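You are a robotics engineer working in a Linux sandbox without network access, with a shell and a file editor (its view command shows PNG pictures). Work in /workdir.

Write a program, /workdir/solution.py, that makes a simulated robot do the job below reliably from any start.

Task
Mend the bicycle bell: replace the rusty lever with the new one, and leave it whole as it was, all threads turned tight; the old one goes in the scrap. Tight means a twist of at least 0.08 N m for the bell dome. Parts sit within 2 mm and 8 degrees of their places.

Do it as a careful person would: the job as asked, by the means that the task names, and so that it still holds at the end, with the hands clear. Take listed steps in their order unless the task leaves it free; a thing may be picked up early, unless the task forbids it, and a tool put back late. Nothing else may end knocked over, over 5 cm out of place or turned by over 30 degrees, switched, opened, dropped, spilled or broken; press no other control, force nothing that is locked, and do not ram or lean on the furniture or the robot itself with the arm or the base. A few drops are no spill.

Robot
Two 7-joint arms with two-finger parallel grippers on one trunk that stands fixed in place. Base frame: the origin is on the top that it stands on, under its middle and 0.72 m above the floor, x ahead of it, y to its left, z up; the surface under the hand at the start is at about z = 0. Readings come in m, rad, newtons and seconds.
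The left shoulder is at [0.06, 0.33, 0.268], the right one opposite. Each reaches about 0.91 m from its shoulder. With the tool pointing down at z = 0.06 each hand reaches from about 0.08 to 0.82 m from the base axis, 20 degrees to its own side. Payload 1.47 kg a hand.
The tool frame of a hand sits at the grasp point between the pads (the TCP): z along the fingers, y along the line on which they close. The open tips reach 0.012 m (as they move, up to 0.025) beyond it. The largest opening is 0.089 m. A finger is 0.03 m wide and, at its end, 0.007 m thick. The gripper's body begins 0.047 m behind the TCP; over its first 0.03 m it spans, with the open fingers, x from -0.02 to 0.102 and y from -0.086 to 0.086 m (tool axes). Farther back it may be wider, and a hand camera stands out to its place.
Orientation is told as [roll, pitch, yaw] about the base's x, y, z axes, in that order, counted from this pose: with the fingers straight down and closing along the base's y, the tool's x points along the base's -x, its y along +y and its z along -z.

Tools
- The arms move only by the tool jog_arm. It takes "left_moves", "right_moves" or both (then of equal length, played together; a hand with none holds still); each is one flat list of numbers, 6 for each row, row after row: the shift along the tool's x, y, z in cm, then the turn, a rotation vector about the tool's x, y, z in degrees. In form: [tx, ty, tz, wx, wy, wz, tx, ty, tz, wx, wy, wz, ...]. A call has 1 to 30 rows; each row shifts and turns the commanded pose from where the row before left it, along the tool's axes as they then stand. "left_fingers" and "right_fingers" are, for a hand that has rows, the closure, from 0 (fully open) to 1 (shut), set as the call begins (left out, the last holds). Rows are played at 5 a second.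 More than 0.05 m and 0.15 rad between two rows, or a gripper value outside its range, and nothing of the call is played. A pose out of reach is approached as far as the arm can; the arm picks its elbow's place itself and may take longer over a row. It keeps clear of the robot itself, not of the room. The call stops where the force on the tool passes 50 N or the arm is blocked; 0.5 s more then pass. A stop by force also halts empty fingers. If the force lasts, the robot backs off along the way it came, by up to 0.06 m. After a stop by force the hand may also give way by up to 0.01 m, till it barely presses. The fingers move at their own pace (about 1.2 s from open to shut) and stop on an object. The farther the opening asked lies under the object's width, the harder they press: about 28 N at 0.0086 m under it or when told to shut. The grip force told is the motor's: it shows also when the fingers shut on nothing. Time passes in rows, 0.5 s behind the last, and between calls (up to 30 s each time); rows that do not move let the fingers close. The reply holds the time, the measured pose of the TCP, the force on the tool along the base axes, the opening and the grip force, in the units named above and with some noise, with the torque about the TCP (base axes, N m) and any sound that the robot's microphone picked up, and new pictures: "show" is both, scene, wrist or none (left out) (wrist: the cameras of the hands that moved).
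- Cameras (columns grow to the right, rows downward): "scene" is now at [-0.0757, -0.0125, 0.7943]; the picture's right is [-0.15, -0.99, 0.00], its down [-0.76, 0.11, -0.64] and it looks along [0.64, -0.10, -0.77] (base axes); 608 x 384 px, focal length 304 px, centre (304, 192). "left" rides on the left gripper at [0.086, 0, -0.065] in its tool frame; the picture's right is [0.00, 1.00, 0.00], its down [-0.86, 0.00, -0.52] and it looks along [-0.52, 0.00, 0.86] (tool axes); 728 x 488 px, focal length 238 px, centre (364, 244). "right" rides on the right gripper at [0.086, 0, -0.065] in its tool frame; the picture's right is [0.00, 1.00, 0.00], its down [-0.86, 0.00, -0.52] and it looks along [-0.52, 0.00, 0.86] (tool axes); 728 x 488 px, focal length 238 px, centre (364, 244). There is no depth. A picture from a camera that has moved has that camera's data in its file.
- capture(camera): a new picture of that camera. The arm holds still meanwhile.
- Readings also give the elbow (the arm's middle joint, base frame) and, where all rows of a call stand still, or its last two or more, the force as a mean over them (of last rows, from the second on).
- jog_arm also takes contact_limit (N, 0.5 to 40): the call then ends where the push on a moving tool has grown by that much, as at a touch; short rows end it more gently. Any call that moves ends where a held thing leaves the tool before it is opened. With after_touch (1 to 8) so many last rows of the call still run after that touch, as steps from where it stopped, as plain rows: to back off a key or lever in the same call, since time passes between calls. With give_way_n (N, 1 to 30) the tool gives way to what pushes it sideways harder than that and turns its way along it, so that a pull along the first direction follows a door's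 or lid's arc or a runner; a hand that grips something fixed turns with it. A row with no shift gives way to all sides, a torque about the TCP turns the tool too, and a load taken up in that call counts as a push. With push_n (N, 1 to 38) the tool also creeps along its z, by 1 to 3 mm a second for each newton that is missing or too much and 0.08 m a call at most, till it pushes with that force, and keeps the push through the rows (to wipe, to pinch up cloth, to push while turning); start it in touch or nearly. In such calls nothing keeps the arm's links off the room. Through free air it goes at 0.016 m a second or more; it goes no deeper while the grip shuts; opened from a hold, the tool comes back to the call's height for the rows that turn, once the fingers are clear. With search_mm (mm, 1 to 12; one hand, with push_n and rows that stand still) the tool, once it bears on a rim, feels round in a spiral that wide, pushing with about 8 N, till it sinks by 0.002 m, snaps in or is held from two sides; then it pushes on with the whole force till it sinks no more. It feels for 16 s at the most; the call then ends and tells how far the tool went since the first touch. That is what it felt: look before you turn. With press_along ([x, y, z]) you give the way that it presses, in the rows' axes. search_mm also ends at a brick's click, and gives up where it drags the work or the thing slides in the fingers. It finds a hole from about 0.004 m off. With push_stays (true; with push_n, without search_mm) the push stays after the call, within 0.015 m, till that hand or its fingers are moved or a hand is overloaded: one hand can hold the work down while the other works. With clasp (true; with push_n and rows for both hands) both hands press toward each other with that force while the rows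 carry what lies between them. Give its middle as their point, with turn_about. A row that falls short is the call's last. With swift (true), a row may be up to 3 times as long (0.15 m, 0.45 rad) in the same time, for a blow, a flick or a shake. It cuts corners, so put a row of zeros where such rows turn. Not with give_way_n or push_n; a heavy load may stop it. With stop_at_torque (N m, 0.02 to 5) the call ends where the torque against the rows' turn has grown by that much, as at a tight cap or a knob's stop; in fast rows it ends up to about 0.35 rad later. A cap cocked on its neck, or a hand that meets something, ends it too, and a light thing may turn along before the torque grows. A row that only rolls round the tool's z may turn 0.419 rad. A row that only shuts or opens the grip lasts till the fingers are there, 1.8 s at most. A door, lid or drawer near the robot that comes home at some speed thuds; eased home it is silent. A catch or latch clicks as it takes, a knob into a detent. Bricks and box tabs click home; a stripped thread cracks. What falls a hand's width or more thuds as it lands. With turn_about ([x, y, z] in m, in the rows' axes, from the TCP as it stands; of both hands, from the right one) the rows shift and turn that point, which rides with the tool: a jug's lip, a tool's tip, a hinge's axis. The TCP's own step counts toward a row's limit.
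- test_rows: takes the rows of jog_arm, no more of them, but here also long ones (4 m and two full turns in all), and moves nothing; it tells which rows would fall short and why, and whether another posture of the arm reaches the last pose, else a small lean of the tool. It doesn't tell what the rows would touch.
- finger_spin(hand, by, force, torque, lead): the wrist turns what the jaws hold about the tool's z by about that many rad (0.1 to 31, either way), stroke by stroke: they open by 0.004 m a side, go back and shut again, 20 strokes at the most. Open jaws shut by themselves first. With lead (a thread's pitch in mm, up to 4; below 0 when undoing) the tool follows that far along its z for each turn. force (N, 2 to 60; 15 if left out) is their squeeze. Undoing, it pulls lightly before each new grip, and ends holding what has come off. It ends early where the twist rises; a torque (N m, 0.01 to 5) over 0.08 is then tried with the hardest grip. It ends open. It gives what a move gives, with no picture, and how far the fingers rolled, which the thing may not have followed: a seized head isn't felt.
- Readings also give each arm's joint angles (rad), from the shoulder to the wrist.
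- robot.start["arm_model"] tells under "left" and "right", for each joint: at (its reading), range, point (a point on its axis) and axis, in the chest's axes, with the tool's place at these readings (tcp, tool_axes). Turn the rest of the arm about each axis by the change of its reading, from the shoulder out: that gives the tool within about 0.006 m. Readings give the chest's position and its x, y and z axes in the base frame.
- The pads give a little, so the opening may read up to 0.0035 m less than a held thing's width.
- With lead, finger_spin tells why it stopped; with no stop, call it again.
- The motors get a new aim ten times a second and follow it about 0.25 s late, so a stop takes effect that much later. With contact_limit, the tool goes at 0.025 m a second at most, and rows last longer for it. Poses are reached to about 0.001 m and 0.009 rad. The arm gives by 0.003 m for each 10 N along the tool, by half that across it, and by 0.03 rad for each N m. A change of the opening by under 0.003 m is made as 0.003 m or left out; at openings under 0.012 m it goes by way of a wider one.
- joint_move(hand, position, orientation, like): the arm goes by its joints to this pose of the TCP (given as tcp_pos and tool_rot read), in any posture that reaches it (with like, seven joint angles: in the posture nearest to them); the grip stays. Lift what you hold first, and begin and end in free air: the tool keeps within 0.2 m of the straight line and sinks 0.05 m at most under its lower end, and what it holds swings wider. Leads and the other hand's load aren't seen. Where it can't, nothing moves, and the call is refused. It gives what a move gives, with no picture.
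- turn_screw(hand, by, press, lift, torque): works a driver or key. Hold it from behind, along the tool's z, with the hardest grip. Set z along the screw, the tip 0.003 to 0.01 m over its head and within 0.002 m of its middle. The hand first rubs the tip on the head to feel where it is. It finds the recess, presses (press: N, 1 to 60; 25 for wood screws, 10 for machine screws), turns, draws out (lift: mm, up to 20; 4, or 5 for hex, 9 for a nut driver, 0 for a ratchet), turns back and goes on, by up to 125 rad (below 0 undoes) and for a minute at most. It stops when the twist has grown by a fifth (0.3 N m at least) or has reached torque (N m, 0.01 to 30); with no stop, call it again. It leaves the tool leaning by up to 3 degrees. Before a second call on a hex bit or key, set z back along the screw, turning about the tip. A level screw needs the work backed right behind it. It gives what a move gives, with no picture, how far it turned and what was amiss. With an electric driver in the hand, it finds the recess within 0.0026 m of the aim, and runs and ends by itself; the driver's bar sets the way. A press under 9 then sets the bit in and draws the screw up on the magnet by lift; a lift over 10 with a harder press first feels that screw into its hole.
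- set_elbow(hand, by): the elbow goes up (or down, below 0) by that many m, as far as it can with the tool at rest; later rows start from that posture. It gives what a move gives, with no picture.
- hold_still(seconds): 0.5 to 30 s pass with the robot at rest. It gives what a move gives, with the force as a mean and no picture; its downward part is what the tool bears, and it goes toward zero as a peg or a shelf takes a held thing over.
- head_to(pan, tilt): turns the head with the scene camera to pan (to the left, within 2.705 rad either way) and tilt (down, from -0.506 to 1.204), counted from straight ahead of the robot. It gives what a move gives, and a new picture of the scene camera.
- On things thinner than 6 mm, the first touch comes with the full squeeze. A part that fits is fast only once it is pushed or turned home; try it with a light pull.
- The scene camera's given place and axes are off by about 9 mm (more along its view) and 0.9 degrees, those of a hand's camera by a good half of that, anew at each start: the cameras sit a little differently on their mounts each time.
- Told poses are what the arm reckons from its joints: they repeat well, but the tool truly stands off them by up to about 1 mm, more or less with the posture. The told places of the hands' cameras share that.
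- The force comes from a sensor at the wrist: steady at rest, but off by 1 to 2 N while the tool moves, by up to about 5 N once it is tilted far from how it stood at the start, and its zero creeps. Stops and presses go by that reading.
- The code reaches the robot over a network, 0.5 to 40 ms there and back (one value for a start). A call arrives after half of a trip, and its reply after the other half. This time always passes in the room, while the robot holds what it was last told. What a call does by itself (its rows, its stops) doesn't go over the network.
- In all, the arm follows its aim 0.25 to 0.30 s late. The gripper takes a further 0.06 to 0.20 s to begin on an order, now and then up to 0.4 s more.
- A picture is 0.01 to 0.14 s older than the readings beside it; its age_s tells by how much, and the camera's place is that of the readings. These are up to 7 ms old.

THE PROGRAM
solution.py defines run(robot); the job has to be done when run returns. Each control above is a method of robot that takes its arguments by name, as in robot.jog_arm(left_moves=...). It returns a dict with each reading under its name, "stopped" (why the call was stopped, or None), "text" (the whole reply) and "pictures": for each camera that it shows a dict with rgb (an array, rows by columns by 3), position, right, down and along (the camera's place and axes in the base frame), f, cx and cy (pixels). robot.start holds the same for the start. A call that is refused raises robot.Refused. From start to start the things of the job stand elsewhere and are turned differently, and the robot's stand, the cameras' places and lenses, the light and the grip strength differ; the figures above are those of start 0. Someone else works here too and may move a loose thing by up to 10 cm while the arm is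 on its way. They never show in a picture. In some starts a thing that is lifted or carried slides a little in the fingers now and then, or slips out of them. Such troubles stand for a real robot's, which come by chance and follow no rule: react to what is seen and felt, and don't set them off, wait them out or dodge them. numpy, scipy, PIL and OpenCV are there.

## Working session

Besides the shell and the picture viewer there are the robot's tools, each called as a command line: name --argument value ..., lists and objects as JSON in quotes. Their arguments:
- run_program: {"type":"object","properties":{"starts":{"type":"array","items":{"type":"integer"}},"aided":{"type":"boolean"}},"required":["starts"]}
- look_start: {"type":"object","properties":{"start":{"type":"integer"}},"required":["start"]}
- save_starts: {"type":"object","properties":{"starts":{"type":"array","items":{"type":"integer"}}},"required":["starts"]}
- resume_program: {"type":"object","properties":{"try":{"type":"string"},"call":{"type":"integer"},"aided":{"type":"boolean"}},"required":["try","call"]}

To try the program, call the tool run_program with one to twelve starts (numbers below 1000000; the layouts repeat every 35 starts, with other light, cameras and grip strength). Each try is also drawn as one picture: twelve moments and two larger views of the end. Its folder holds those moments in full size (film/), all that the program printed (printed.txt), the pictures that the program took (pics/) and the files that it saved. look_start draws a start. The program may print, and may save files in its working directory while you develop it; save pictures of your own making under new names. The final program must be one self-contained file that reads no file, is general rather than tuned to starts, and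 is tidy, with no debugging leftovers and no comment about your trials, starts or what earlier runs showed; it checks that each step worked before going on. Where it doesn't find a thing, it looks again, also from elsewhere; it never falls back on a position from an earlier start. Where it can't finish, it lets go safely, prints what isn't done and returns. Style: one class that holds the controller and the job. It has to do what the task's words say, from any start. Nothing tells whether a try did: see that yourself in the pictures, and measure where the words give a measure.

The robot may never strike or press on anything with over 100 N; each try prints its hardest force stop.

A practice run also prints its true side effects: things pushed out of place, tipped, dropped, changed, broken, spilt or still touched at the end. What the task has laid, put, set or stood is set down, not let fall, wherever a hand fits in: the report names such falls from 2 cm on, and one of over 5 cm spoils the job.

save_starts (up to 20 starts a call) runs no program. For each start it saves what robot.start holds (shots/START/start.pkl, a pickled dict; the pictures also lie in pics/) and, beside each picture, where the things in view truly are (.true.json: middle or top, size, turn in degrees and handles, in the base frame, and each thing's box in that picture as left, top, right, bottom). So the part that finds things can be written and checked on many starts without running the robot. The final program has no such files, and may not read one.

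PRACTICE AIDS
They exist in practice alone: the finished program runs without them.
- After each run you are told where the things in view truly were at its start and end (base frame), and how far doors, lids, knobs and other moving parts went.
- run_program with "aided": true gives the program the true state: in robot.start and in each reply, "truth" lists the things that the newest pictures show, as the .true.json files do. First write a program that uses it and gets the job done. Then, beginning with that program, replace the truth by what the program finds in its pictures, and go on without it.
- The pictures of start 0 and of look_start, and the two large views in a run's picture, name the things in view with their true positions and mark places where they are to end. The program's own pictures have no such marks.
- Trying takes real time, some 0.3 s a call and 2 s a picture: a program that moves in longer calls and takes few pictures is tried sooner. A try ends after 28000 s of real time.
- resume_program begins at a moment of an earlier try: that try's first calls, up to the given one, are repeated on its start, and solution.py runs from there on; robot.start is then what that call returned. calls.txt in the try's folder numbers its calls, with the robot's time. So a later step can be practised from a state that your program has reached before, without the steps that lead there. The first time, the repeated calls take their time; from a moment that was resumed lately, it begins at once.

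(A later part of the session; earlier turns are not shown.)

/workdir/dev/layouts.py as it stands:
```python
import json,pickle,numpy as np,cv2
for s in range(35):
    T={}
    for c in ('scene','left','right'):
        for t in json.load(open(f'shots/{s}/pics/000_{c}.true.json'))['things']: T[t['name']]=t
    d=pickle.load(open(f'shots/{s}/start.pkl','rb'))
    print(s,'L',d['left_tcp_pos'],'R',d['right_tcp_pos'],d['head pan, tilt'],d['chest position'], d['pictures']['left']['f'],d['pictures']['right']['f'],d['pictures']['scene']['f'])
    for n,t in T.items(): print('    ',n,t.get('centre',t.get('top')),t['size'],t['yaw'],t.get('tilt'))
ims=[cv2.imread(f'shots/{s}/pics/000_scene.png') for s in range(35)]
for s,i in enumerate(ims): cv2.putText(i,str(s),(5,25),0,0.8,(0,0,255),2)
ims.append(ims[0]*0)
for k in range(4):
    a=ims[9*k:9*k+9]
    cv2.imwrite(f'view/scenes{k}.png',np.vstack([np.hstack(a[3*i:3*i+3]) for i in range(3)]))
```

View /workdir/view/scenes0.png

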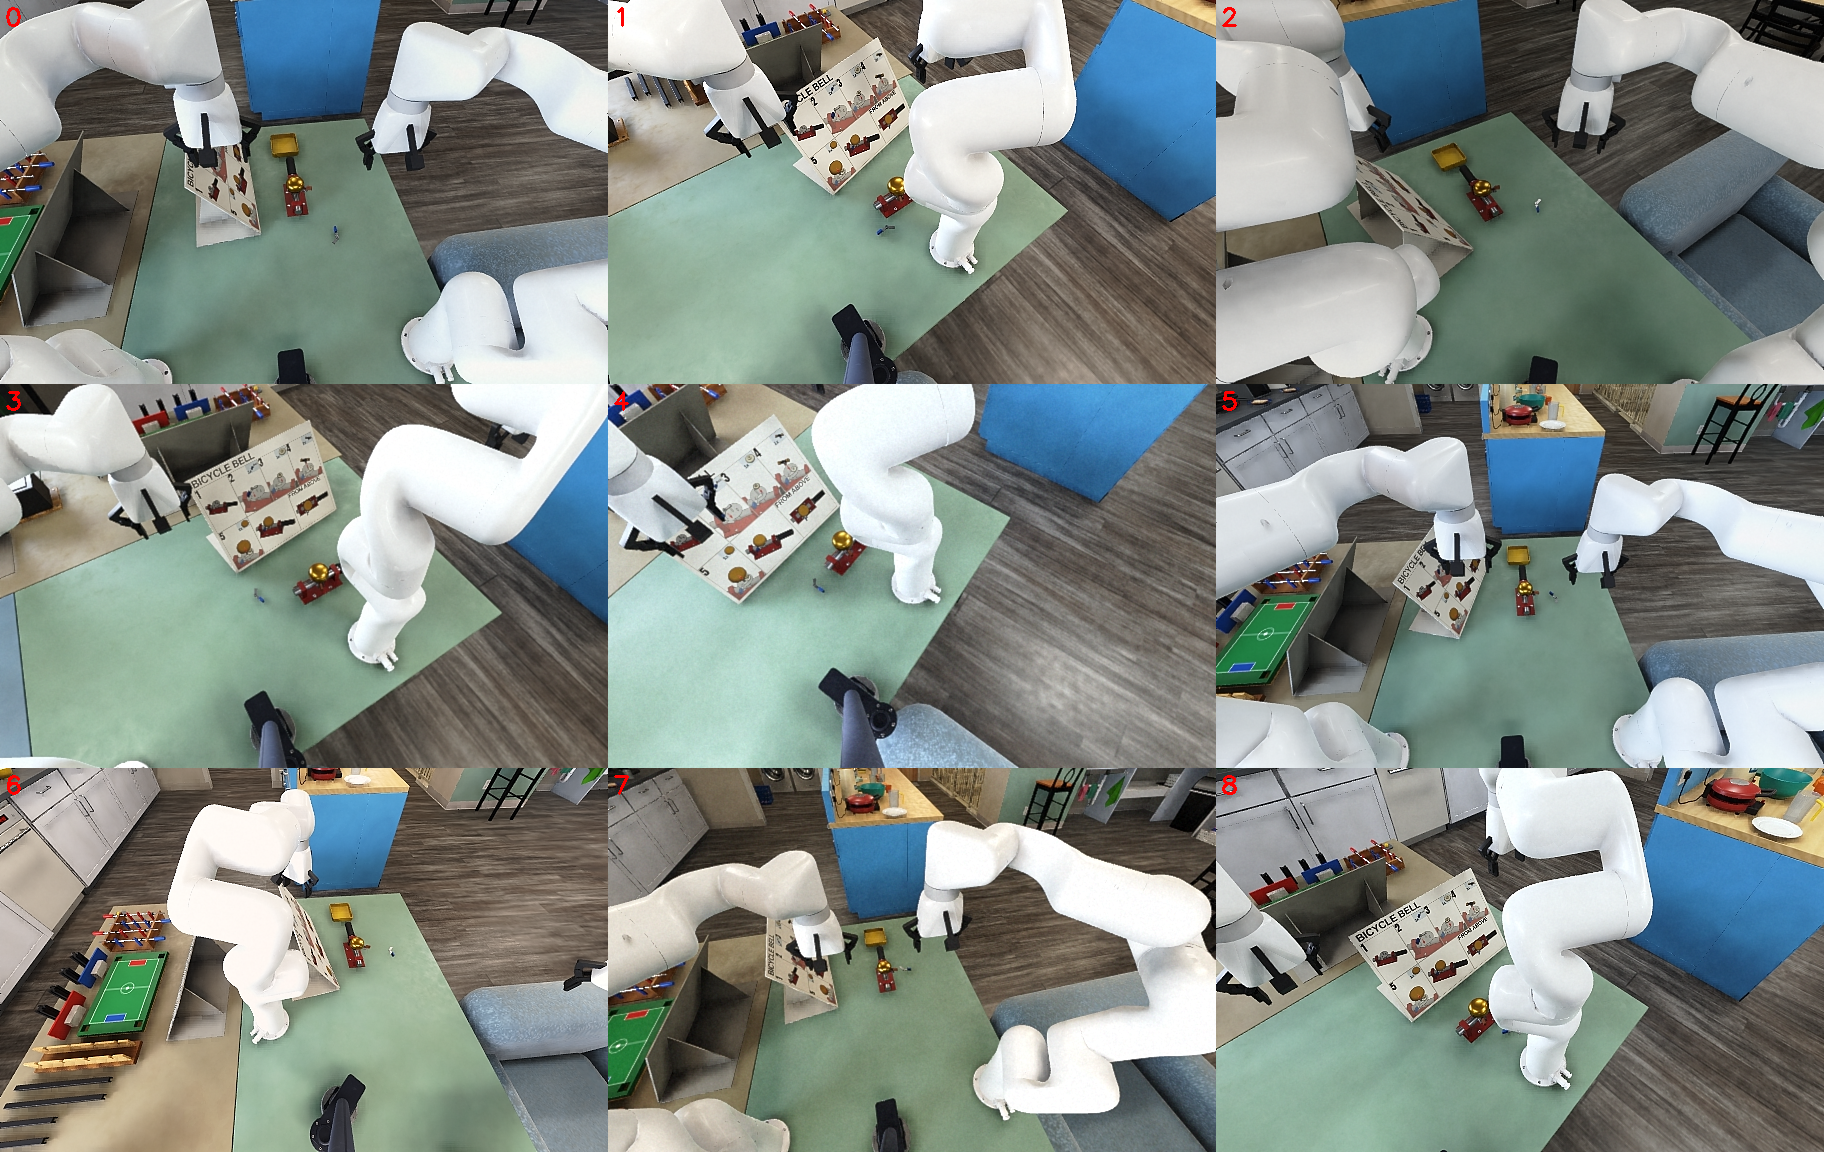

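```bash
cd /workdir; cat > dev/lib.py <<'E'
import numpy as np, cv2, pickle
from scipy.spatial.transform import Rotation as Rot
R0=np.diag([-1.,1,-1])
CAM_P=np.array([0.086,0,-0.065])
def rz(a): return Rot.from_euler('z',a).as_matrix()
def down(yaw,tilt=0): return rz(yaw)@R0@Rot.from_euler('y',tilt).as_matrix()
class B:
    def __init__(s,robot,hand='right'):
        s.r=robot; s.h=hand; s.last=robot.start; s.sync()
    def sync(s):
        s.p,s.R=s.pose()
    def pose(s):
        return np.array(s.last[s.h+'_tcp_pos']), Rot.from_euler('xyz',s.last[s.h+'_tool_rot']).as_matrix()@R0
    def say(s,tag=''):
        l=s.last;h=s.h
        extra=[x for x in l['text'].split('\n') if not x.startswith(('left_','right_','time','chest','head'))]
        print(tag,'t',l['time'],l[h+'_tcp_pos'],l[h+'_tool_rot'],'F',l[h+'_ft_force'],'T',l[h+'_ft_torque'],'w',l[h+'_grip_width'],l[h+'_gripper_force'],'q',l[h+'_joint angles'],l['stopped'],extra)
    def jog(s,rows,fingers=None,**k):
        a={s.h+'_moves':[float(x) for x in np.ravel(rows)]}
        if fingers is not None: a[s.h+'_fingers']=float(fingers)
        s.last=s.r.jog_arm(**a,**k); return s.last
    def go(s,p,R=None,step=0.04,astep=0.14,fingers=None,tail=0,**k):
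        s.sync()
        p=np.array(p,float); R=s.R if R is None else R
        rv=Rot.from_matrix(s.R.T@R).as_rotvec()
        n=int(max(1,np.ceil(np.linalg.norm(p-s.p)/step),np.ceil(np.linalg.norm(rv)/astep)))
        rows=[];Rc=s.R
        for i in range(n):
            rows.append(np.r_[Rc.T@(p-s.p)/n*100,np.degrees(rv/n)]); Rc=Rc@Rot.from_rotvec(rv/n).as_matrix()
        rows+=[np.zeros(6)]*tail
        for i in range(0,len(rows),30):
            s.jog(rows[i:i+30],fingers,**k)
            if s.last['stopped']: break
        return s.last
    def grip(s,w,n=1,**k):
        return s.jog(np.zeros((n,6)),np.clip(1-w/0.089,0,1),**k)
    def cam_to(s,c,R,**k): return s.go(np.array(c)-R@CAM_P,R,**k)
    def snap(s,name=None,cam=None):
        cam=cam or s.h
        r=s.r.capture(camera=cam); pic=r['pictures'][cam]
        if name:
            cv2.imwrite(name+'.png',pic['rgb'][...,::-1])
            pickle.dump(dict(pic=pic,last={k:v for k,v in s.last.items() if k!='pictures'},truth=r.get('truth')),open(name+'.pkl','wb'))
        s.truth=r.get('truth')
        return pic
E
cat > dev/e1.py <<'E'
def run(robot):
    print(robot.start.get('truth'))
    b=B(robot); b.say()
    T=np.radians(31.2)
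    a=np.radians(5); u=np.array([np.cos(a),np.sin(a),0]); v=np.array([-np.sin(a),np.cos(a),0])
    c=np.array([0.628,0.165,0.133])-v*0.02
    n=-v*np.cos(.5)+np.array([0,0,np.sin(.5)]); up=v*np.sin(.5)+np.array([0,0,np.cos(.5)])
    R=down(a+np.pi/2,-np.radians(25))
    b.go([0.55,-0.15,0.33],down(a+np.pi/2)); b.say()
    b.cam_to(c+n*0.21+up*0.04,R); b.say(); b.snap('leaf0')
    for i,(du,dv) in enumerate([(-0.06,0.06),(0.05,0.06),(0.14,0.06)]):
        b.cam_to(c+n*0.15+up*dv+u*du,R); b.say(); b.snap(f'leaf{i+1}')
    b.go([0.55,-0.15,0.3],down(a+np.pi/2)); b.say()
    b.go([0.5,-0.12,0.25],down(0)); b.say()
    b.go([0.55,-0.07,0.14],down(0)); b.say(); b.snap('bell0')
    b.go([0.55,-0.07,0.14],down(np.pi/2)); b.say(); b.snap('bell1')
    b.go([0.55,-0.14,0.14],down(np.pi/2)); b.go([0.55,-0.11,0.07],down(np.pi/2,-0.5)); b.say(); b.snap('bell2')
    b.go([0.55,-0.17,0.17],down(np.pi/2));
    for i,y in enumerate([np.pi/2,0,-np.pi/2]):
        b.go([0.392,-0.171,0.15],down(y)); b.go([0.392,-0.171,0.035],down(y)); b.say(); b.snap(f'lev{i}'); b.go([0.392,-0.171,0.15],down(y));
    b.go([0.392,-0.171,0.15],down(-np.pi/2,T))
    b.cam_to([0.392,-0.171,0.14],down(-np.pi/2,T)); b.say(); b.snap('lev3')
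    b.cam_to([0.392,-0.171,0.095],down(-np.pi/2,0)); b.say(); b.snap('lev4')
    print(b.last['text'])
E
cat dev/lib.py dev/e1.py > solution.py
```

```text
(no output)
```

run_program --starts '[0]' --aided true

```text
start 0: the program ran to its end; ended at 32 s after 36 calls; force stops 0; side effects: none; picture: runs/003_start0/film.png
truly, at the start (base frame, m): new lever middle [0.392, -0.171, 0.007], turned 112.0 degrees; bell dome middle [0.55, -0.07, 0.084], turned 0.0 degrees; rusty lever middle [0.544, -0.098, 0.073], turned 0.0 degrees; bikebell scrap top [0.81, -0.06, 0.004], turned 0.0 degrees; leaflet middle [0.628, 0.165, 0.133], turned 5.0 degrees
truly, at the end (base frame, m): new lever middle [0.392, -0.171, 0.007], turned 112.0 degrees; bell dome middle [0.55, -0.07, 0.084], turned 0.0 degrees; rusty lever middle [0.544, -0.098, 0.073], turned 0.0 degrees; bikebell scrap top [0.81, -0.06, 0.004], turned 0.0 degrees; leaflet middle [0.628, 0.165, 0.133], turned 5.0 degrees
2, 0.0, -0.1] T [0.0, -0.03, 0.0] w 0.0887 0.1 q [2.676, -1.639, -1.213, 1.709, -1.588, 1.93, -3.063] None ['right hand out of reach, approached as far as the arm can: row 1 (row 1: joint 7 at its end (1 is at the shoulder); short by 0.016 m and 0.122 rad)', "right joints allow a turn about the tool's z of: [6.109, 0.0]"]
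 t 17.7 [0.5409, -0.0775, 0.1362] [0.004, -0.005, 1.157] F [-0.6, -0.4, 0.2] T [0.06, -0.1, 0.01] w 0.0887 0.1 q [2.641, -1.672, -1.201, 1.768, -1.599, 1.948, -3.054] None ['right hand out of reach, approached as far as the arm can: row 1 (row 1: joint 7 at its end (1 is at the shoulder); short by 0.029 m and 0.07 rad)', "right joints allow a turn about the tool's z of: [6.109, 0.0]"]
 t 21.9 [0.3916, -0.1713, 0.0353] [-0.002, 0.007, 0.005] F [-0.3, -0.1, -0.2] T [0.01, -0.05, -0.01] w 0.0887 0.0 q [2.047, -1.665, -1.506, 2.484, -1.571, 1.689, -1.761] None ["right joints allow a turn about the tool's z of: [4.712, -1.222]"]
 t 27.1 [0.3923, -0.1714, 0.0345] [0.002, 0.0, -1.569] F [0.1, -0.3, -0.1] T [0.04, 0.02, 0.0] w 0.0887 0.0 q [2.033, -1.464, -1.552, 2.491, -1.492, 1.497, -0.192] None ["right joints allow a turn about the tool's z of: [3.316, -2.793]"]
 t 31.0 [0.3924, -0.2121, 0.0395] [-0.001, 0.547, -1.571] F [-0.4, -0.2, 0.2] T [0.0, -0.04, -0.04] w 0.0887 0.0 q [1.473, -1.658, -1.724, 2.613, -1.407, 1.133, -0.696] None ["right joints allow a turn about the tool's z of: [5.236, -2.269]"]
 t 32.4 [0.392, -0.2563, 0.0312] [-0.002, -0.005, -1.574] F [-0.4, 0.4, -0.2] T [-0.04, -0.06, -0.01] w 0.0887 0.0 q [1.728, -1.361, -1.566, 2.585, -1.457, 1.401, -0.405] None ["right joints allow a turn about the tool's z of: [3.491, -2.618]"]
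time: 32.4
left_tcp_pos: [0.3803, 0.095, 0.3817]
left_tool_rot: [0.0, 0.0, 0.0]
left_ft_force: [0.1, 0.0, 0.1]
left_ft_torque: [0.0, 0.03, 0.0]
left_grip_width: 0.0887
left_gripper_force: 0.0
left_joint angles: [0.66, -0.258, -0.023, 1.869, -0.005, 1.531, -2.503]
left_elbow: [0.0418, 0.3459, 0.565]
right_tcp_pos: [0.392, -0.2563, 0.0312]
right_tool_rot: [-0.002, -0.005, -1.574]
right_ft_force: [-0.4, 0.4, -0.2]
right_ft_torque: [-0.04, -0.06, -0.01]
right_grip_width: 0.0887
right_gripper_force: 0.0
right_joint angles: [1.728, -1.361, -1.566, 2.585, -1.457, 1.401, -0.405]
right_elbow: [0.157, -0.6049, 0.329]
right joints allow a turn about the tool's z of: [3.491, -2.618]
chest position: [-0.0001, 0.0001, 0.2682]
chest axes: [[1.0, 0.0, 0.0], [0.0, 1.0, 0.0], [0.0, 0.0, 1.0]]
head pan, tilt: [-0.148, 0.873]
```

```bash
cd /workdir; ls runs runs/003_start0 runs/003_start0/*/; cut -c1-420 runs/003_start0/printed.txt | head -14
```

```text
runs:
003_start0

runs/003_start0:
bell0.pkl
bell0.png
bell1.pkl
bell1.png
bell2.pkl
bell2.png
calls.txt
film
film.png
leaf0.pkl
leaf0.png
leaf1.pkl
leaf1.png
leaf2.pkl
leaf2.png
leaf3.pkl
leaf3.png
lev0.pkl
lev0.png
lev1.pkl
lev1.png
lev2.pkl
lev2.png
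lev3.pkl
lev3.png
lev4.pkl
lev4.png
pics
printed.txt
solution.py

runs/003_start0/film/:
00_0s.png
01_5s.png
02_5s.png
03_11s.png
04_11s.png
05_17s.png
06_17s.png
07_23s.png
08_23s.png
09_28s.png
10_28s.png
11_32s.png

runs/003_start0/pics/:
000_left.json
000_left.png
000_right.json
000_right.png
000_scene.json
000_scene.png
003_right.json
003_right.png
006_right.json
006_right.png
008_right.json
008_right.png
010_right.json
010_right.png
015_right.json
015_right.png
017_right.json
017_right.png
020_right.json
020_right.png
025_right.json
025_right.png
029_right.json
029_right.png
034_right.json
034_right.png
039_right.json
039_right.png
041_right.json
041_right.png
[{'name': 'new lever', 'centre': [0.392, -0.171, 0.007], 'size': [0.038, 0.049, 0.014], 'yaw': 112.0, 'tilt': 0, 'foot_top_z': [0.0, 0.014]}, {'name': 'bell dome', 'centre': [0.55, -0.07, 0.084], 'size': [0.058, 0.058, 0.026], 'yaw': 0.0, 'tilt': 0, 'foot_top_z': [0.071, 0.097]}, {'name': 'rusty lever', 'centre': [0.544, -0.098, 0.073], 'size': [0.038, 0.049, 0.014], 'yaw': 0.0, 'tilt': 0, 'foot_top_z': [0.066, 0.08]
 t 0.0 [0.3794, -0.2655, 0.3233] [0.002, -0.002, -0.002] F [0.0, 0.0, 0.0] T [0.0, 0.0, 0.0] w 0.0887 0.0 q [1.262, -0.787, -0.717, 2.224, -0.485, 1.564, -2.429] None []
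 t 3.2 [0.5004, -0.1844, 0.3284] [0.0, 0.0, 1.173] F [-0.2, 0.4, -0.4] T [-0.06, -0.03, 0.0] w 0.0887 0.0 q [2.698, -1.602, -0.656, 1.672, -1.491, 2.484, -3.061] None ['right hand out of reach, approached as far as the arm can: row 9 (row 9: joint 7 at its end (1 is at the shoulder); short by 0.009 m and 0.07 rad)', "right joints allow a turn about the tool's z of: [6.283, 0.0]"]
 t 3.9 [0.5013, -0.1809, 0.3258] [0.009, -0.005, 1.183] F [-0.3, 0.1, -0.4] T [0.01, -0.05, 0.0] w 0.0887 0.0 q [2.805, -1.677, -0.55, 1.667, -1.6, 2.59, -3.065] None ['right hand out of reach, approached as far as the arm can: row 1 (row 1: joint 7 at its end (1 is at the shoulder); short by 0.036 m and 0.07 rad)', "right joints allow a turn about the tool's z of: [5.76, 0.0]"]
 t 5.5 [0.5025, -0.1764, 0.3225] [0.007, -0.003, 1.181] F [-0.2, 0.0, 0.0] T [0.0, -0.03, -0.01] w 0.0887 0.0 q [2.808, -1.681, -0.56, 1.67, -1.606, 2.58, -3.063] None ['right hand out of reach, approached as far as the arm can: row 1 (row 1: joint 7 at its end (1 is at the shoulder); short by 0.034 m and 0.07 rad)', "right joints allow a turn about the tool's z of: [5.76, 0.0]"]
 t 6.2 [0.503, -0.1746, 0.3216] [0.017, -0.01, 1.182] F [-0.5, -0.4, -0.1] T [0.06, -0.09, 0.0] w 0.0887 0.1 q [2.81, -1.684, -0.559, 1.665, -1.6, 2.574, -3.061] None ['right hand out of reach, approached as far as the arm can: row 1 (row 1: joint 7 at its end (1 is at the shoulder); short by 0.036 m and 0.07 rad)', "right joints allow a turn about the tool's z of: [5.76, 0.0]"]
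 t 7.0 [0.5036, -0.174, 0.3208] [0.017, -0.01, 1.184] F [-0.4, 0.0, -0.4] T [0.0, -0.06, 0.0] w 0.0887 0.0 q [2.796, -1.676, -0.576, 1.663, -1.588, 2.557, -3.063] None ['right hand out of reach, approached as far as the arm can: row 1 (row 1: joint 7 at its end (1 is at the shoulder); short by 0.039 m and 0.052 rad)', "right joints allow a turn about the tool's z of: [6.109, 0.0]"]
 t 7.8 [0.5036, -0.1741, 0.3209] [0.017, -0.01, 1.182] F [-0.4, 0.0, -0.4] T [0.0, -0.06, 0.0] w 0.0887 0.1 q [2.796, -1.676, -0.576, 1.663, -1.588, 2.557, -3.063] None ['right hand out of reach, approached as far as the arm can: row 1 (row 1: joint 7 at its end (1 is at the shoulder); short by 0.014 m and 0.122 rad)', "right joints allow a turn about the tool's z of: [6.109, 0.0]"]
 t 10.1 [0.5002, -0.1198, 0.2498] [-0.002, 0.003, -0.005] F [-0.3, 0.0, -0.3] T [0.01, -0.05, 0.01] w 0.0887 0.0 q [2.646, -1.623, -0.92, 1.792, -1.464, 2.22, -1.82] None ["right joints allow a turn about the tool's z of: [4.887, -1.222]"]
 t 11.4 [0.5502, -0.0699, 0.1403] [0.0, -0.002, 0.0] F [-0.4, 0.0, 0.1] T [0.0, -0.07, 0.0] w 0.0887 0.0 q [2.681, -1.653, -1.199, 1.712, -1.606, 1.948, -1.911] None ["right joints allow a turn about the tool's z of: [5.061, -1.047]"]
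 t 14.0 [0.5508, -0.0698, 0.1405] [0.004, -0.003, 1.15] F [-0.3, 0.1, -0.1] T [0.0, -0.05, 0.0] w 0.0887 0.1 q [2.676, -1.639, -1.213, 1.709, -1.588, 1.93, -3.065] None ['right hand out of reach, approached as far as the arm can: row 10 (row 10: joint 7 at its end (1 is at the shoulder); short by 0.0 m and 0.14 rad)', "right joints allow a turn about the tool's z of: [6.109, 0.0]"]
 t 15.5 [0.5508, -0.0697, 0.1404] [0.004, -0.003, 1.15] F [-0.2, 0.0, -0.1] T [0.0, -0.03, 0.0] w 0.0887 0.1 q [2.676, -1.639, -1.213, 1.709, -1.588, 1.93, -3.063] None ['right hand out of reach, approached as far as the arm can: row 1 (row 1: joint 7 at its end (1 is at the shoulder); short by 0.016 m and 0.122 rad)', "right joints allow a turn about the tool's z of: [6.109, 0.0]"]
 t 17.7 [0.5409, -0.0775, 0.1362] [0.004, -0.005, 1.157] F [-0.6, -0.4, 0.2] T [0.06, -0.1, 0.01] w 0.0887 0.1 q [2.641, -1.672, -1.201, 1.768, -1.599, 1.948, -3.054] None ['right hand out of reach, approached as far as the arm can: row 1 (row 1: joint 7 at its end (1 is at the shoulder); short by 0.029 m and 0.07 rad)', "right joints allow a turn about the tool's z of: [6.109, 0.0]"]
 t 21.9 [0.3916, -0.1713, 0.0353] [-0.002, 0.007, 0.005] F [-0.3, -0.1, -0.2] T [0.01, -0.05, -0.01] w 0.0887 0.0 q [2.047, -1.665, -1.506, 2.484, -1.571, 1.689, -1.761] None ["right joints allow a turn about the tool's z of: [4.712, -1.222]"]
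```

View /workdir/runs/003_start0/film.png

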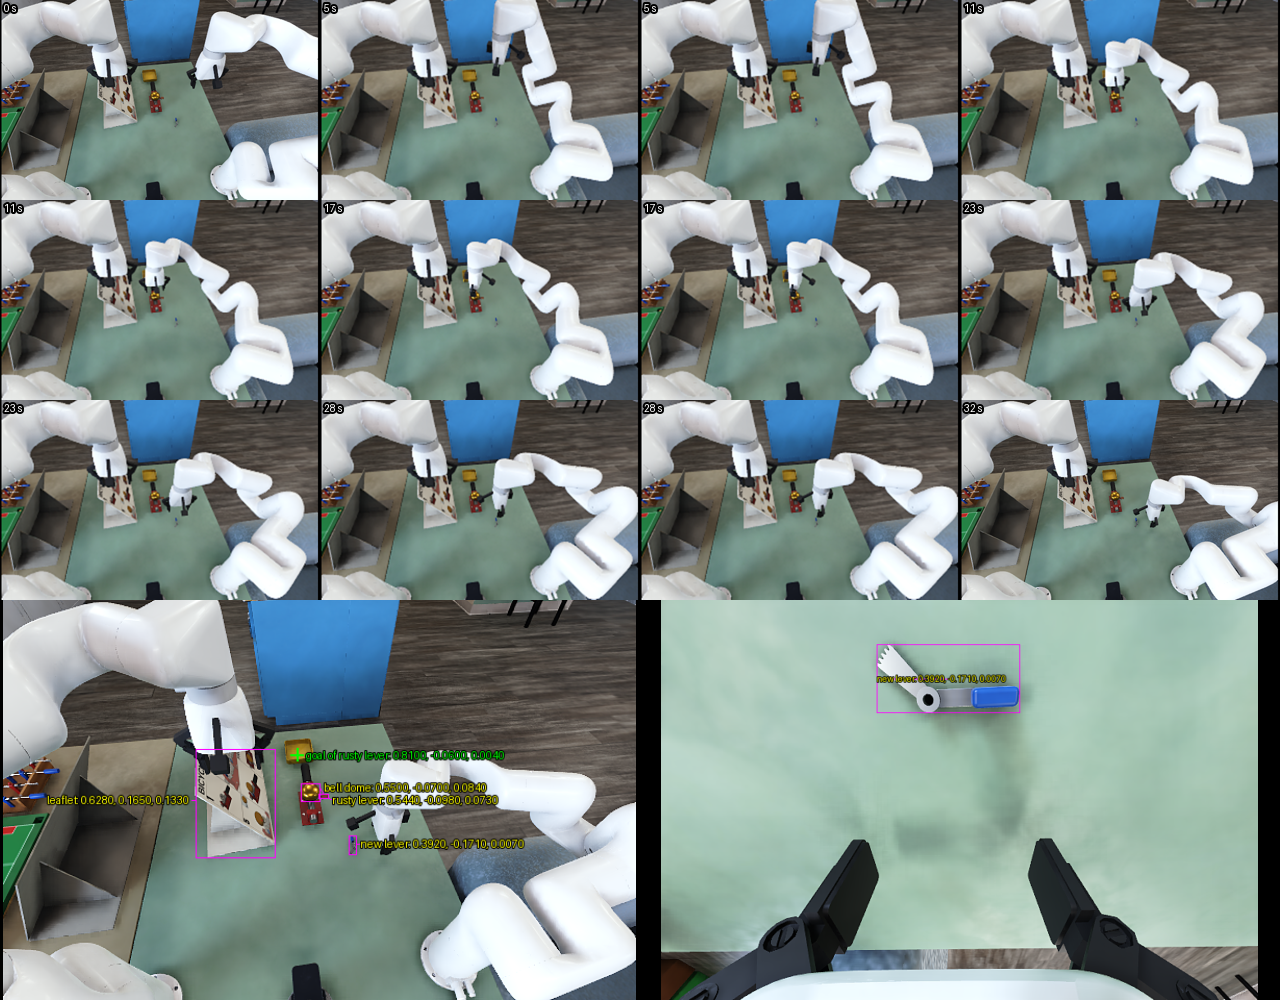

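```bash
cd /workdir; cat > dev/e1.py <<'E'
def run(robot):
    b=B(robot); b.say()
    a=np.radians(-85); u=np.array([np.cos(a),np.sin(a),0]); v=np.array([-np.sin(a),np.cos(a),0])
    c=np.array([0.6,-0.359,0.133])-v*0.0
    n=-v*np.cos(.55)+np.array([0,0,np.sin(.55)]); up=v*np.sin(.55)+np.array([0,0,np.cos(.55)])
    l=B(robot,'left'); l.go([0.4,0.2,0.35])
    R=down(a+np.pi/2,-np.radians(25))
    b.go([0.42,-0.36,0.3],down(a+np.pi/2)); b.say()
    b.cam_to(c+n*0.21+up*0.04,R); b.say(); b.snap('leaf0')
    for i,(du,dv) in enumerate([(-0.06,0.07),(0.05,0.07),(0.14,0.07)]):
        b.cam_to(c+n*0.145+up*dv+u*du,R,contact_limit=3); b.say(); b.snap(f'leaf{i+1}')
E
cat dev/lib.py dev/e1.py > solution.py
cat > dev/mont.py <<'E'
import sys,cv2,numpy as np
# mont.py out cols scale x0,y0,x1,y1 files...
out,cols,sc,box=sys.argv[1],int(sys.argv[2]),float(sys.argv[3]),[int(x) for x in sys.argv[4].split(',')]
ims=[]
for f in sys.argv[5:]:
    i=cv2.imread(f)[box[1]:box[3],box[0]:box[2]]
    i=cv2.resize(i,None,fx=sc,fy=sc,interpolation=cv2.INTER_CUBIC if sc>1 else cv2.INTER_AREA)
    cv2.putText(i,f.replace('runs/','').replace('.png','')[-30:],(3,12),0,0.4,(0,0,255),1); ims.append(i)
H=max(i.shape[0] for i in ims);W=max(i.shape[1] for i in ims)
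ims=[cv2.copyMakeBorder(i,0,H-i.shape[0],0,W-i.shape[1],0) for i in ims]
while len(ims)%cols: ims.append(ims[0]*0)
cv2.imwrite(out,np.vstack([np.hstack(ims[k:k+cols]) for k in range(0,len(ims),cols)]))
E
cd runs/003_start0; python3 ../../dev/mont.py ../../view/a.png 3 1.6 220,40,520,380 bell0.png bell1.png lev0.png lev1.png lev2.png lev4.png
```

```text
(no output)
```

run_program --starts '[13]'

```text
start 13: the program ran to its end; ended at 18 s after 10 calls; force stops 0; side effects: none; picture: runs/004_start13/film.png
truly, at the start (base frame, m): new lever middle [0.363, -0.376, 0.007], turned 114.0 degrees; bell dome middle [0.28, -0.3, 0.084], turned -90.0 degrees; rusty lever middle [0.252, -0.294, 0.073], turned -90.0 degrees; bikebell scrap top [0.29, -0.56, 0.004], turned -90.0 degrees; leaflet middle [0.6, -0.359, 0.133], turned -85.0 degrees; scrap middle [0.29, -0.56, 0.012], turned -90.0 degrees
truly, at the end (base frame, m): new lever middle [0.363, -0.376, 0.007], turned 114.0 degrees; bell dome middle [0.28, -0.3, 0.084], turned -90.0 degrees; leaflet middle [0.6, -0.359, 0.133], turned -85.0 degrees; leaflet middle [0.901, -0.2, 0.133], turned 90.0 degrees
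 t 0.0 [0.4077, -0.4949, 0.2786] [-0.002, -0.001, 0.0] F [0.0, 0.0, 0.0] T [0.0, 0.0, 0.0] w 0.0888 0.1 q [-1.197, -0.407, 0.646, 2.208, 0.251, 1.272, 2.475] None []
 t 3.3 [0.42, -0.36, 0.3] [-0.005, 0.002, 0.085] F [-0.1, 0.0, -0.4] T [0.0, -0.02, 0.0] w 0.0888 0.0 q [-1.018, -0.579, 0.731, 2.21, 0.375, 1.396, 2.615] None ["right joints allow a turn about the tool's z of: [1.396, -6.109]"]
 t 4.6 [0.547, -0.3626, 0.2553] [0.008, -0.436, 0.091] F [0.0, 0.2, -0.2] T [-0.03, -0.01, -0.01] w 0.0888 0.0 q [-1.044, -0.361, 0.895, 2.327, 0.611, 0.691, 2.52] None ["right joints allow a turn about the tool's z of: [0.873, -5.934]"]
 t 8.9 [0.6144, -0.2987, 0.2459] [0.0, -0.44, 0.083] F [-0.1, 0.1, -0.1] T [-0.01, -0.03, 0.0] w 0.0888 0.0 q [-1.543, -0.098, 1.578, 2.15, 0.206, 0.56, 2.965] None ["right joints allow a turn about the tool's z of: [0.698, -6.283]"]
 t 13.8 [0.6223, -0.4064, 0.2456] [0.0, -0.438, 0.083] F [-0.1, 0.3, -0.1] T [-0.05, -0.02, -0.03] w 0.0888 0.0 q [-2.032, -0.187, 1.827, 2.073, 0.487, 0.641, 2.557] None ["right joints allow a turn about the tool's z of: [0.873, -5.76]"]
 t 18.0 [0.631, -0.4978, 0.2458] [-0.002, -0.438, 0.093] F [-0.3, 0.2, -0.1] T [-0.02, -0.05, 0.0] w 0.0888 0.0 q [-2.435, -0.333, 1.998, 1.918, 0.717, 0.787, 2.251] None ["right joints allow a turn about the tool's z of: [1.047, -5.411]"]
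```

View /workdir/view/a.png

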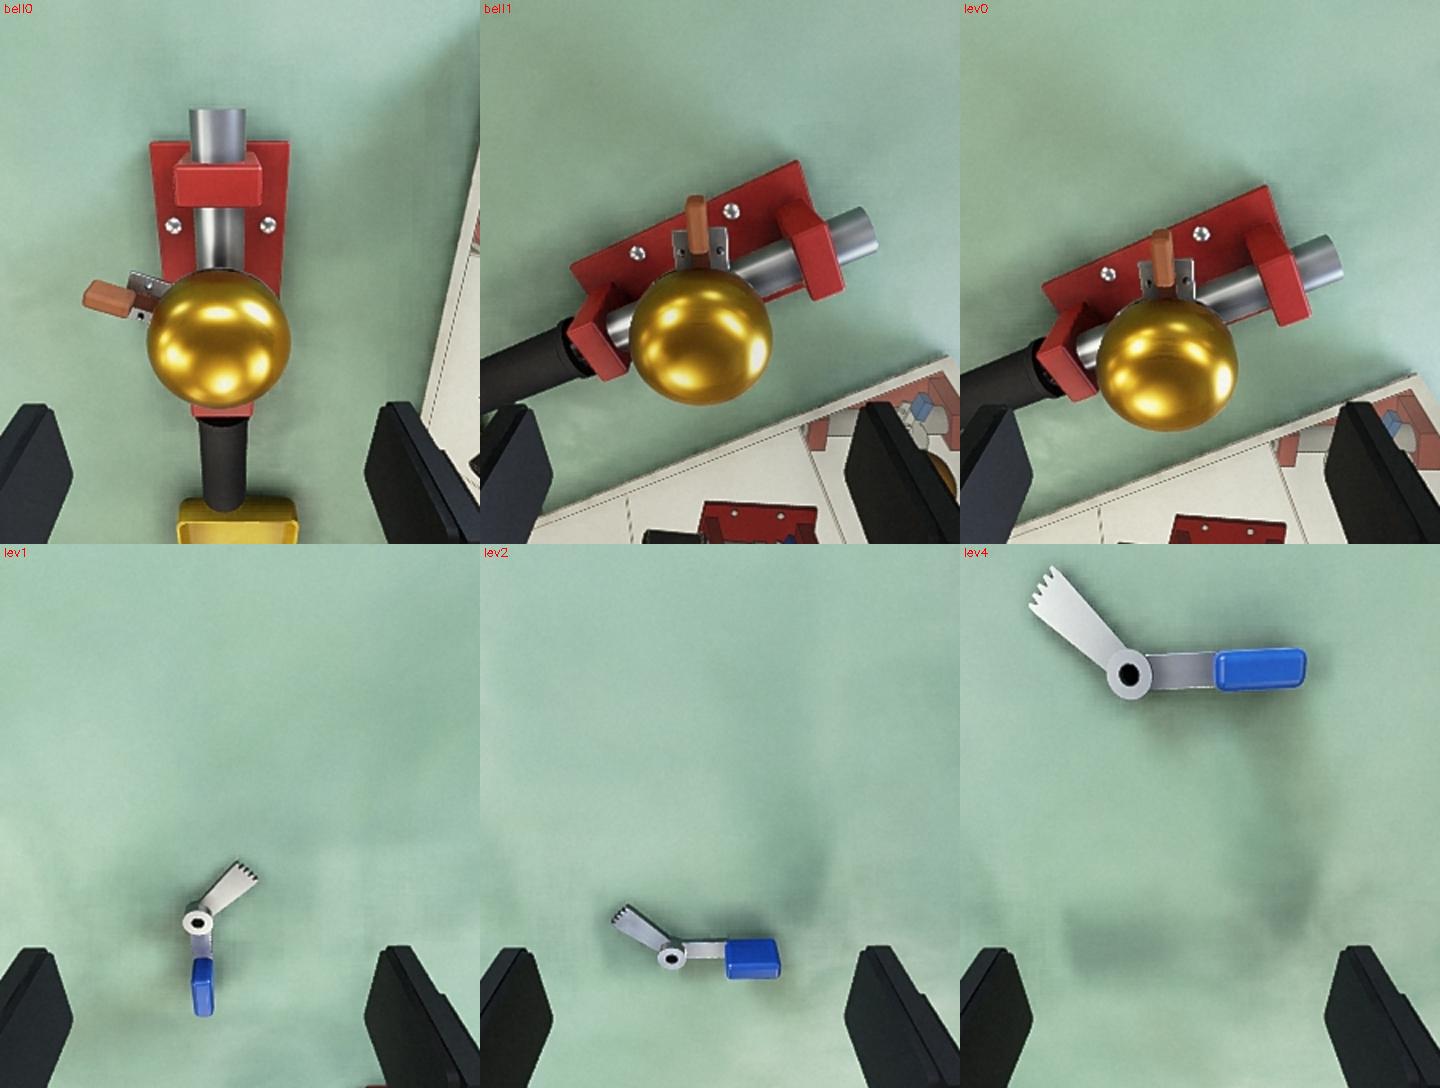

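```bash
cd /workdir/runs/004_start13; python3 -c "
import cv2,numpy as np
I=[cv2.resize(cv2.rotate(cv2.imread(f'leaf{i}.png'),cv2.ROTATE_180),None,fx=1.3,fy=1.3,interpolation=cv2.INTER_CUBIC) for i in range(4)]
cv2.imwrite('../../view/a.png',np.vstack([np.hstack(I[:2]),np.hstack(I[2:])]))"
```

```text
(no output)
```

View /workdir/view/a.png

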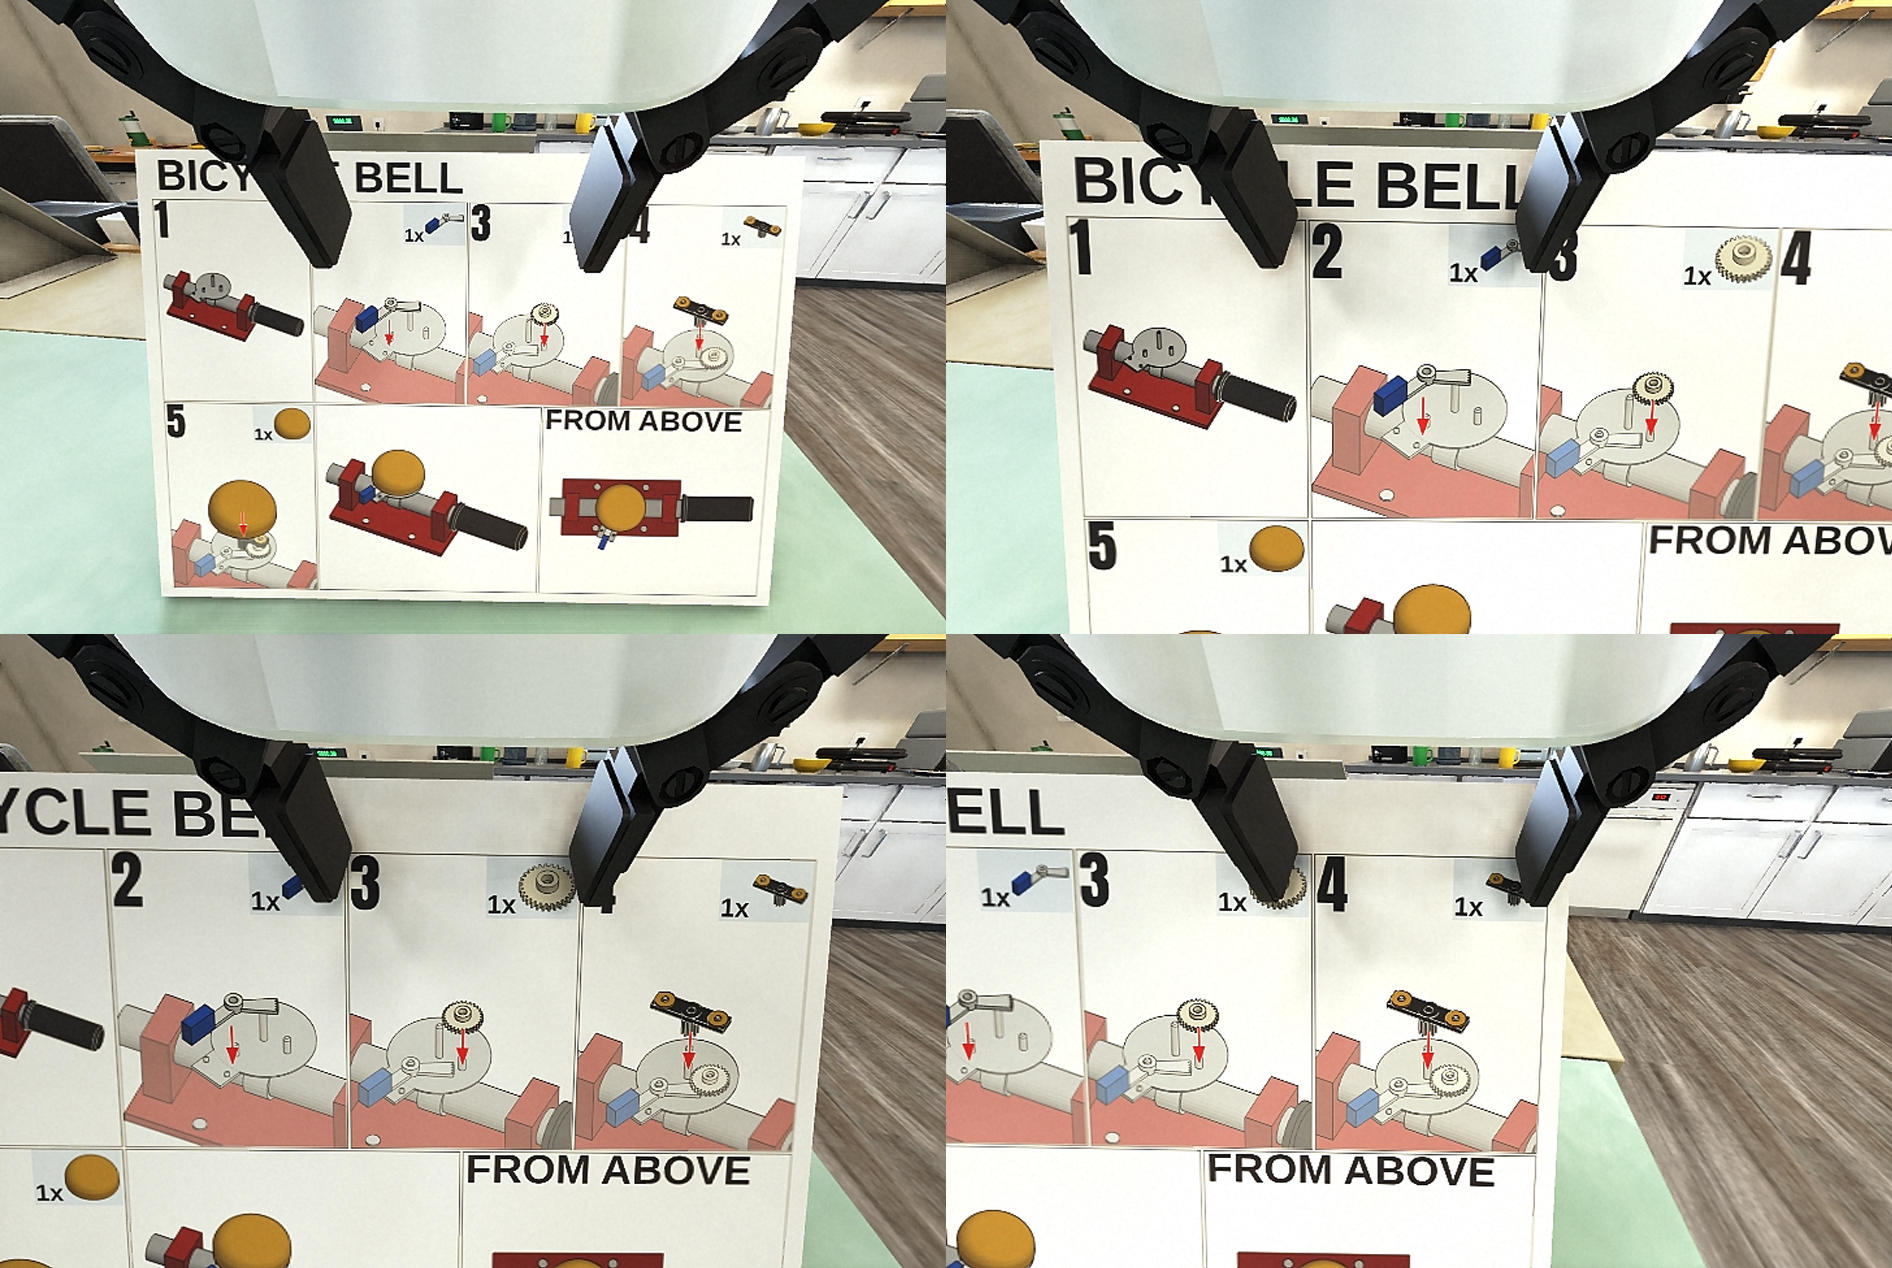

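```bash
cd /workdir
cat > dev/e1.py <<'E'
def run(robot):
    b=B(robot); b.say()
    b.go([0.42,-0.26,0.05],down(0))
    for w in (0.089,0.07,0.058,0.04,0.02,0.008,0.0):
        b.grip(w,2); b.go([0.42,-0.26,0.0],down(0),step=0.002,contact_limit=2,tail=0); b.say(f'touch {w}')
        b.last=robot.hold_still(seconds=0.5); b.say('   hold')
        b.go([0.42,-0.26,0.035],down(0)); b.snap(f'fing{int(w*1000)}')
    b.go([0.42,-0.15,0.2],down(0),fingers=0)
    c=np.array([0.55,-0.07,0])
    for i,y in enumerate([0,0.7]):
        d=rz(y)@[1,0,0]
        b.cam_to(c-d*0.1+[0,0,0.16],down(y,-1.0)); b.say()
        b.cam_to(c-d*0.09+[0,0,0.115 if i==0 else 0.1],down(y,-1.0),contact_limit=3); b.say(); b.snap(f'side{i}')
        b.cam_to(c-d*0.1+[0,0,0.16],down(y,-1.0))
    c=np.array([0.392,-0.171,0])
    b.go([0.42,-0.15,0.2],down(0))
    for i,y in enumerate([-1.57,-0.8]):
        d=rz(y)@[1,0,0]
        b.cam_to(c-d*0.1+[0,0,0.16],down(y,-0.8)); b.say()
        b.cam_to(c-d*0.06+[0,0,0.035],down(y,-0.8),contact_limit=3); b.say(); b.snap(f'lside{i}')
        b.cam_to(c-d*0.1+[0,0,0.16],down(y,-0.8))
E
cat dev/lib.py dev/e1.py > solution.py
```

```text
(no output)
```

run_program --starts '[0]' --aided true

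```text
start 0: the program ran to its end; ended at 77 s after 54 calls; force stops 0; side effects: none; picture: runs/005_start0/film.png
truly, at the start (base frame, m): new lever middle [0.392, -0.171, 0.007], turned 112.0 degrees; bell dome middle [0.55, -0.07, 0.084], turned 0.0 degrees; rusty lever middle [0.544, -0.098, 0.073], turned 0.0 degrees; bikebell scrap top [0.81, -0.06, 0.004], turned 0.0 degrees; leaflet middle [0.628, 0.165, 0.133], turned 5.0 degrees
truly, at the end (base frame, m): new lever middle [0.392, -0.171, 0.007], turned 112.0 degrees; bell dome middle [0.55, -0.07, 0.084], turned 0.0 degrees; rusty lever middle [0.544, -0.098, 0.073], turned 0.0 degrees; bikebell scrap top [0.81, -0.06, 0.004], turned 0.0 degrees; leaflet middle [0.628, 0.165, 0.133], turned 5.0 degrees
e on the tool changed by as much as was asked; the commanded pose now lies on the row's line, as far along as the tool got"]
   hold t 39.6 [0.42, -0.2595, 0.0246] [-0.004, 0.0, -0.002] F [0.2, -0.2, 0.3] T [0.04, -0.01, -0.01] w 0.0 22.5 q [1.97, -0.438, -1.878, 2.569, -0.817, 0.593, -2.353] None []
 t 44.0 [0.5521, -0.0701, 0.1974] [-0.01, -1.0, 0.007] F [-0.3, -0.4, -0.1] T [0.03, -0.03, 0.04] w 0.0884 0.0 q [1.438, 0.101, -0.887, 2.29, -1.81, 0.428, -0.922] None ["right joints allow a turn about the tool's z of: [3.84, -2.094]"]
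 t 46.4 [0.5616, -0.07, 0.1524] [0.007, -1.0, -0.007] F [0.0, -0.1, -0.2] T [0.02, -0.01, -0.01] w 0.0884 0.0 q [1.396, 0.291, -0.876, 2.232, -1.984, 0.337, -0.63] None ["right joints allow a turn about the tool's z of: [3.665, -3.84]"]
 t 51.0 [0.551, -0.0692, 0.1974] [-0.016, -1.0, 0.719] F [-0.2, -0.1, 0.0] T [0.01, -0.01, -0.02] w 0.0884 0.1 q [-0.923, 0.515, 1.339, 2.162, -2.806, 0.082, -0.929] None ["right joints allow a turn about the tool's z of: [5.585, -2.443]"]
 t 54.0 [0.5577, -0.0621, 0.1364] [0.009, -1.0, 0.696] F [0.3, 0.1, -0.1] T [0.02, 0.02, 0.0] w 0.0884 0.2 q [-0.82, 0.744, 1.22, 2.183, -2.798, 0.244, -1.112] None ["right joints allow a turn about the tool's z of: [5.585, -2.269]"]
 t 61.3 [0.4034, -0.1668, 0.1851] [-0.181, -0.504, -0.89] F [-0.6, 0.1, -0.3] T [-0.01, -0.08, 0.03] w 0.0884 0.2 q [1.62, 1.41, -1.852, 1.869, -2.241, -1.47, 0.614] None ['right hand out of reach, approached as far as the arm can: row 9 (row 9: the arm would meet the other arm; short by 0.003 m and 0.122 rad)', "right joints allow a turn about the tool's z of: [2.443, 0.0]"]
 t 67.7 [0.3916, -0.2175, 0.0508] [-0.002, -0.801, -1.574] F [-0.4, 0.2, -0.2] T [-0.02, -0.03, 0.03] w 0.0884 0.0 q [1.557, 1.639, -1.527, 1.805, -2.283, -1.377, 1.414] None ["right joints allow a turn about the tool's z of: [1.745, -5.061]"]
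 t 70.2 [0.3933, -0.1769, 0.1762] [-0.004, -0.798, -1.286] F [-0.1, -0.2, -0.4] T [0.0, -0.02, -0.01] w 0.0884 0.1 q [1.709, 1.429, -1.723, 1.822, -2.482, -1.36, 1.194] None ['right hand out of reach, approached as far as the arm can: row 3 (row 3: the arm would meet the other arm; short by 0.001 m and 0.105 rad)', "right joints allow a turn about the tool's z of: [2.094, -0.349]"]
 t 75.9 [0.4246, -0.2048, 0.0522] [-0.003, -0.804, -0.794] F [-0.1, -0.2, -0.1] T [0.03, -0.01, 0.02] w 0.0884 0.0 q [1.876, 1.318, -1.436, 2.192, -2.311, -0.675, 0.871] None ["right joints allow a turn about the tool's z of: [0.0, -4.538]"]
```

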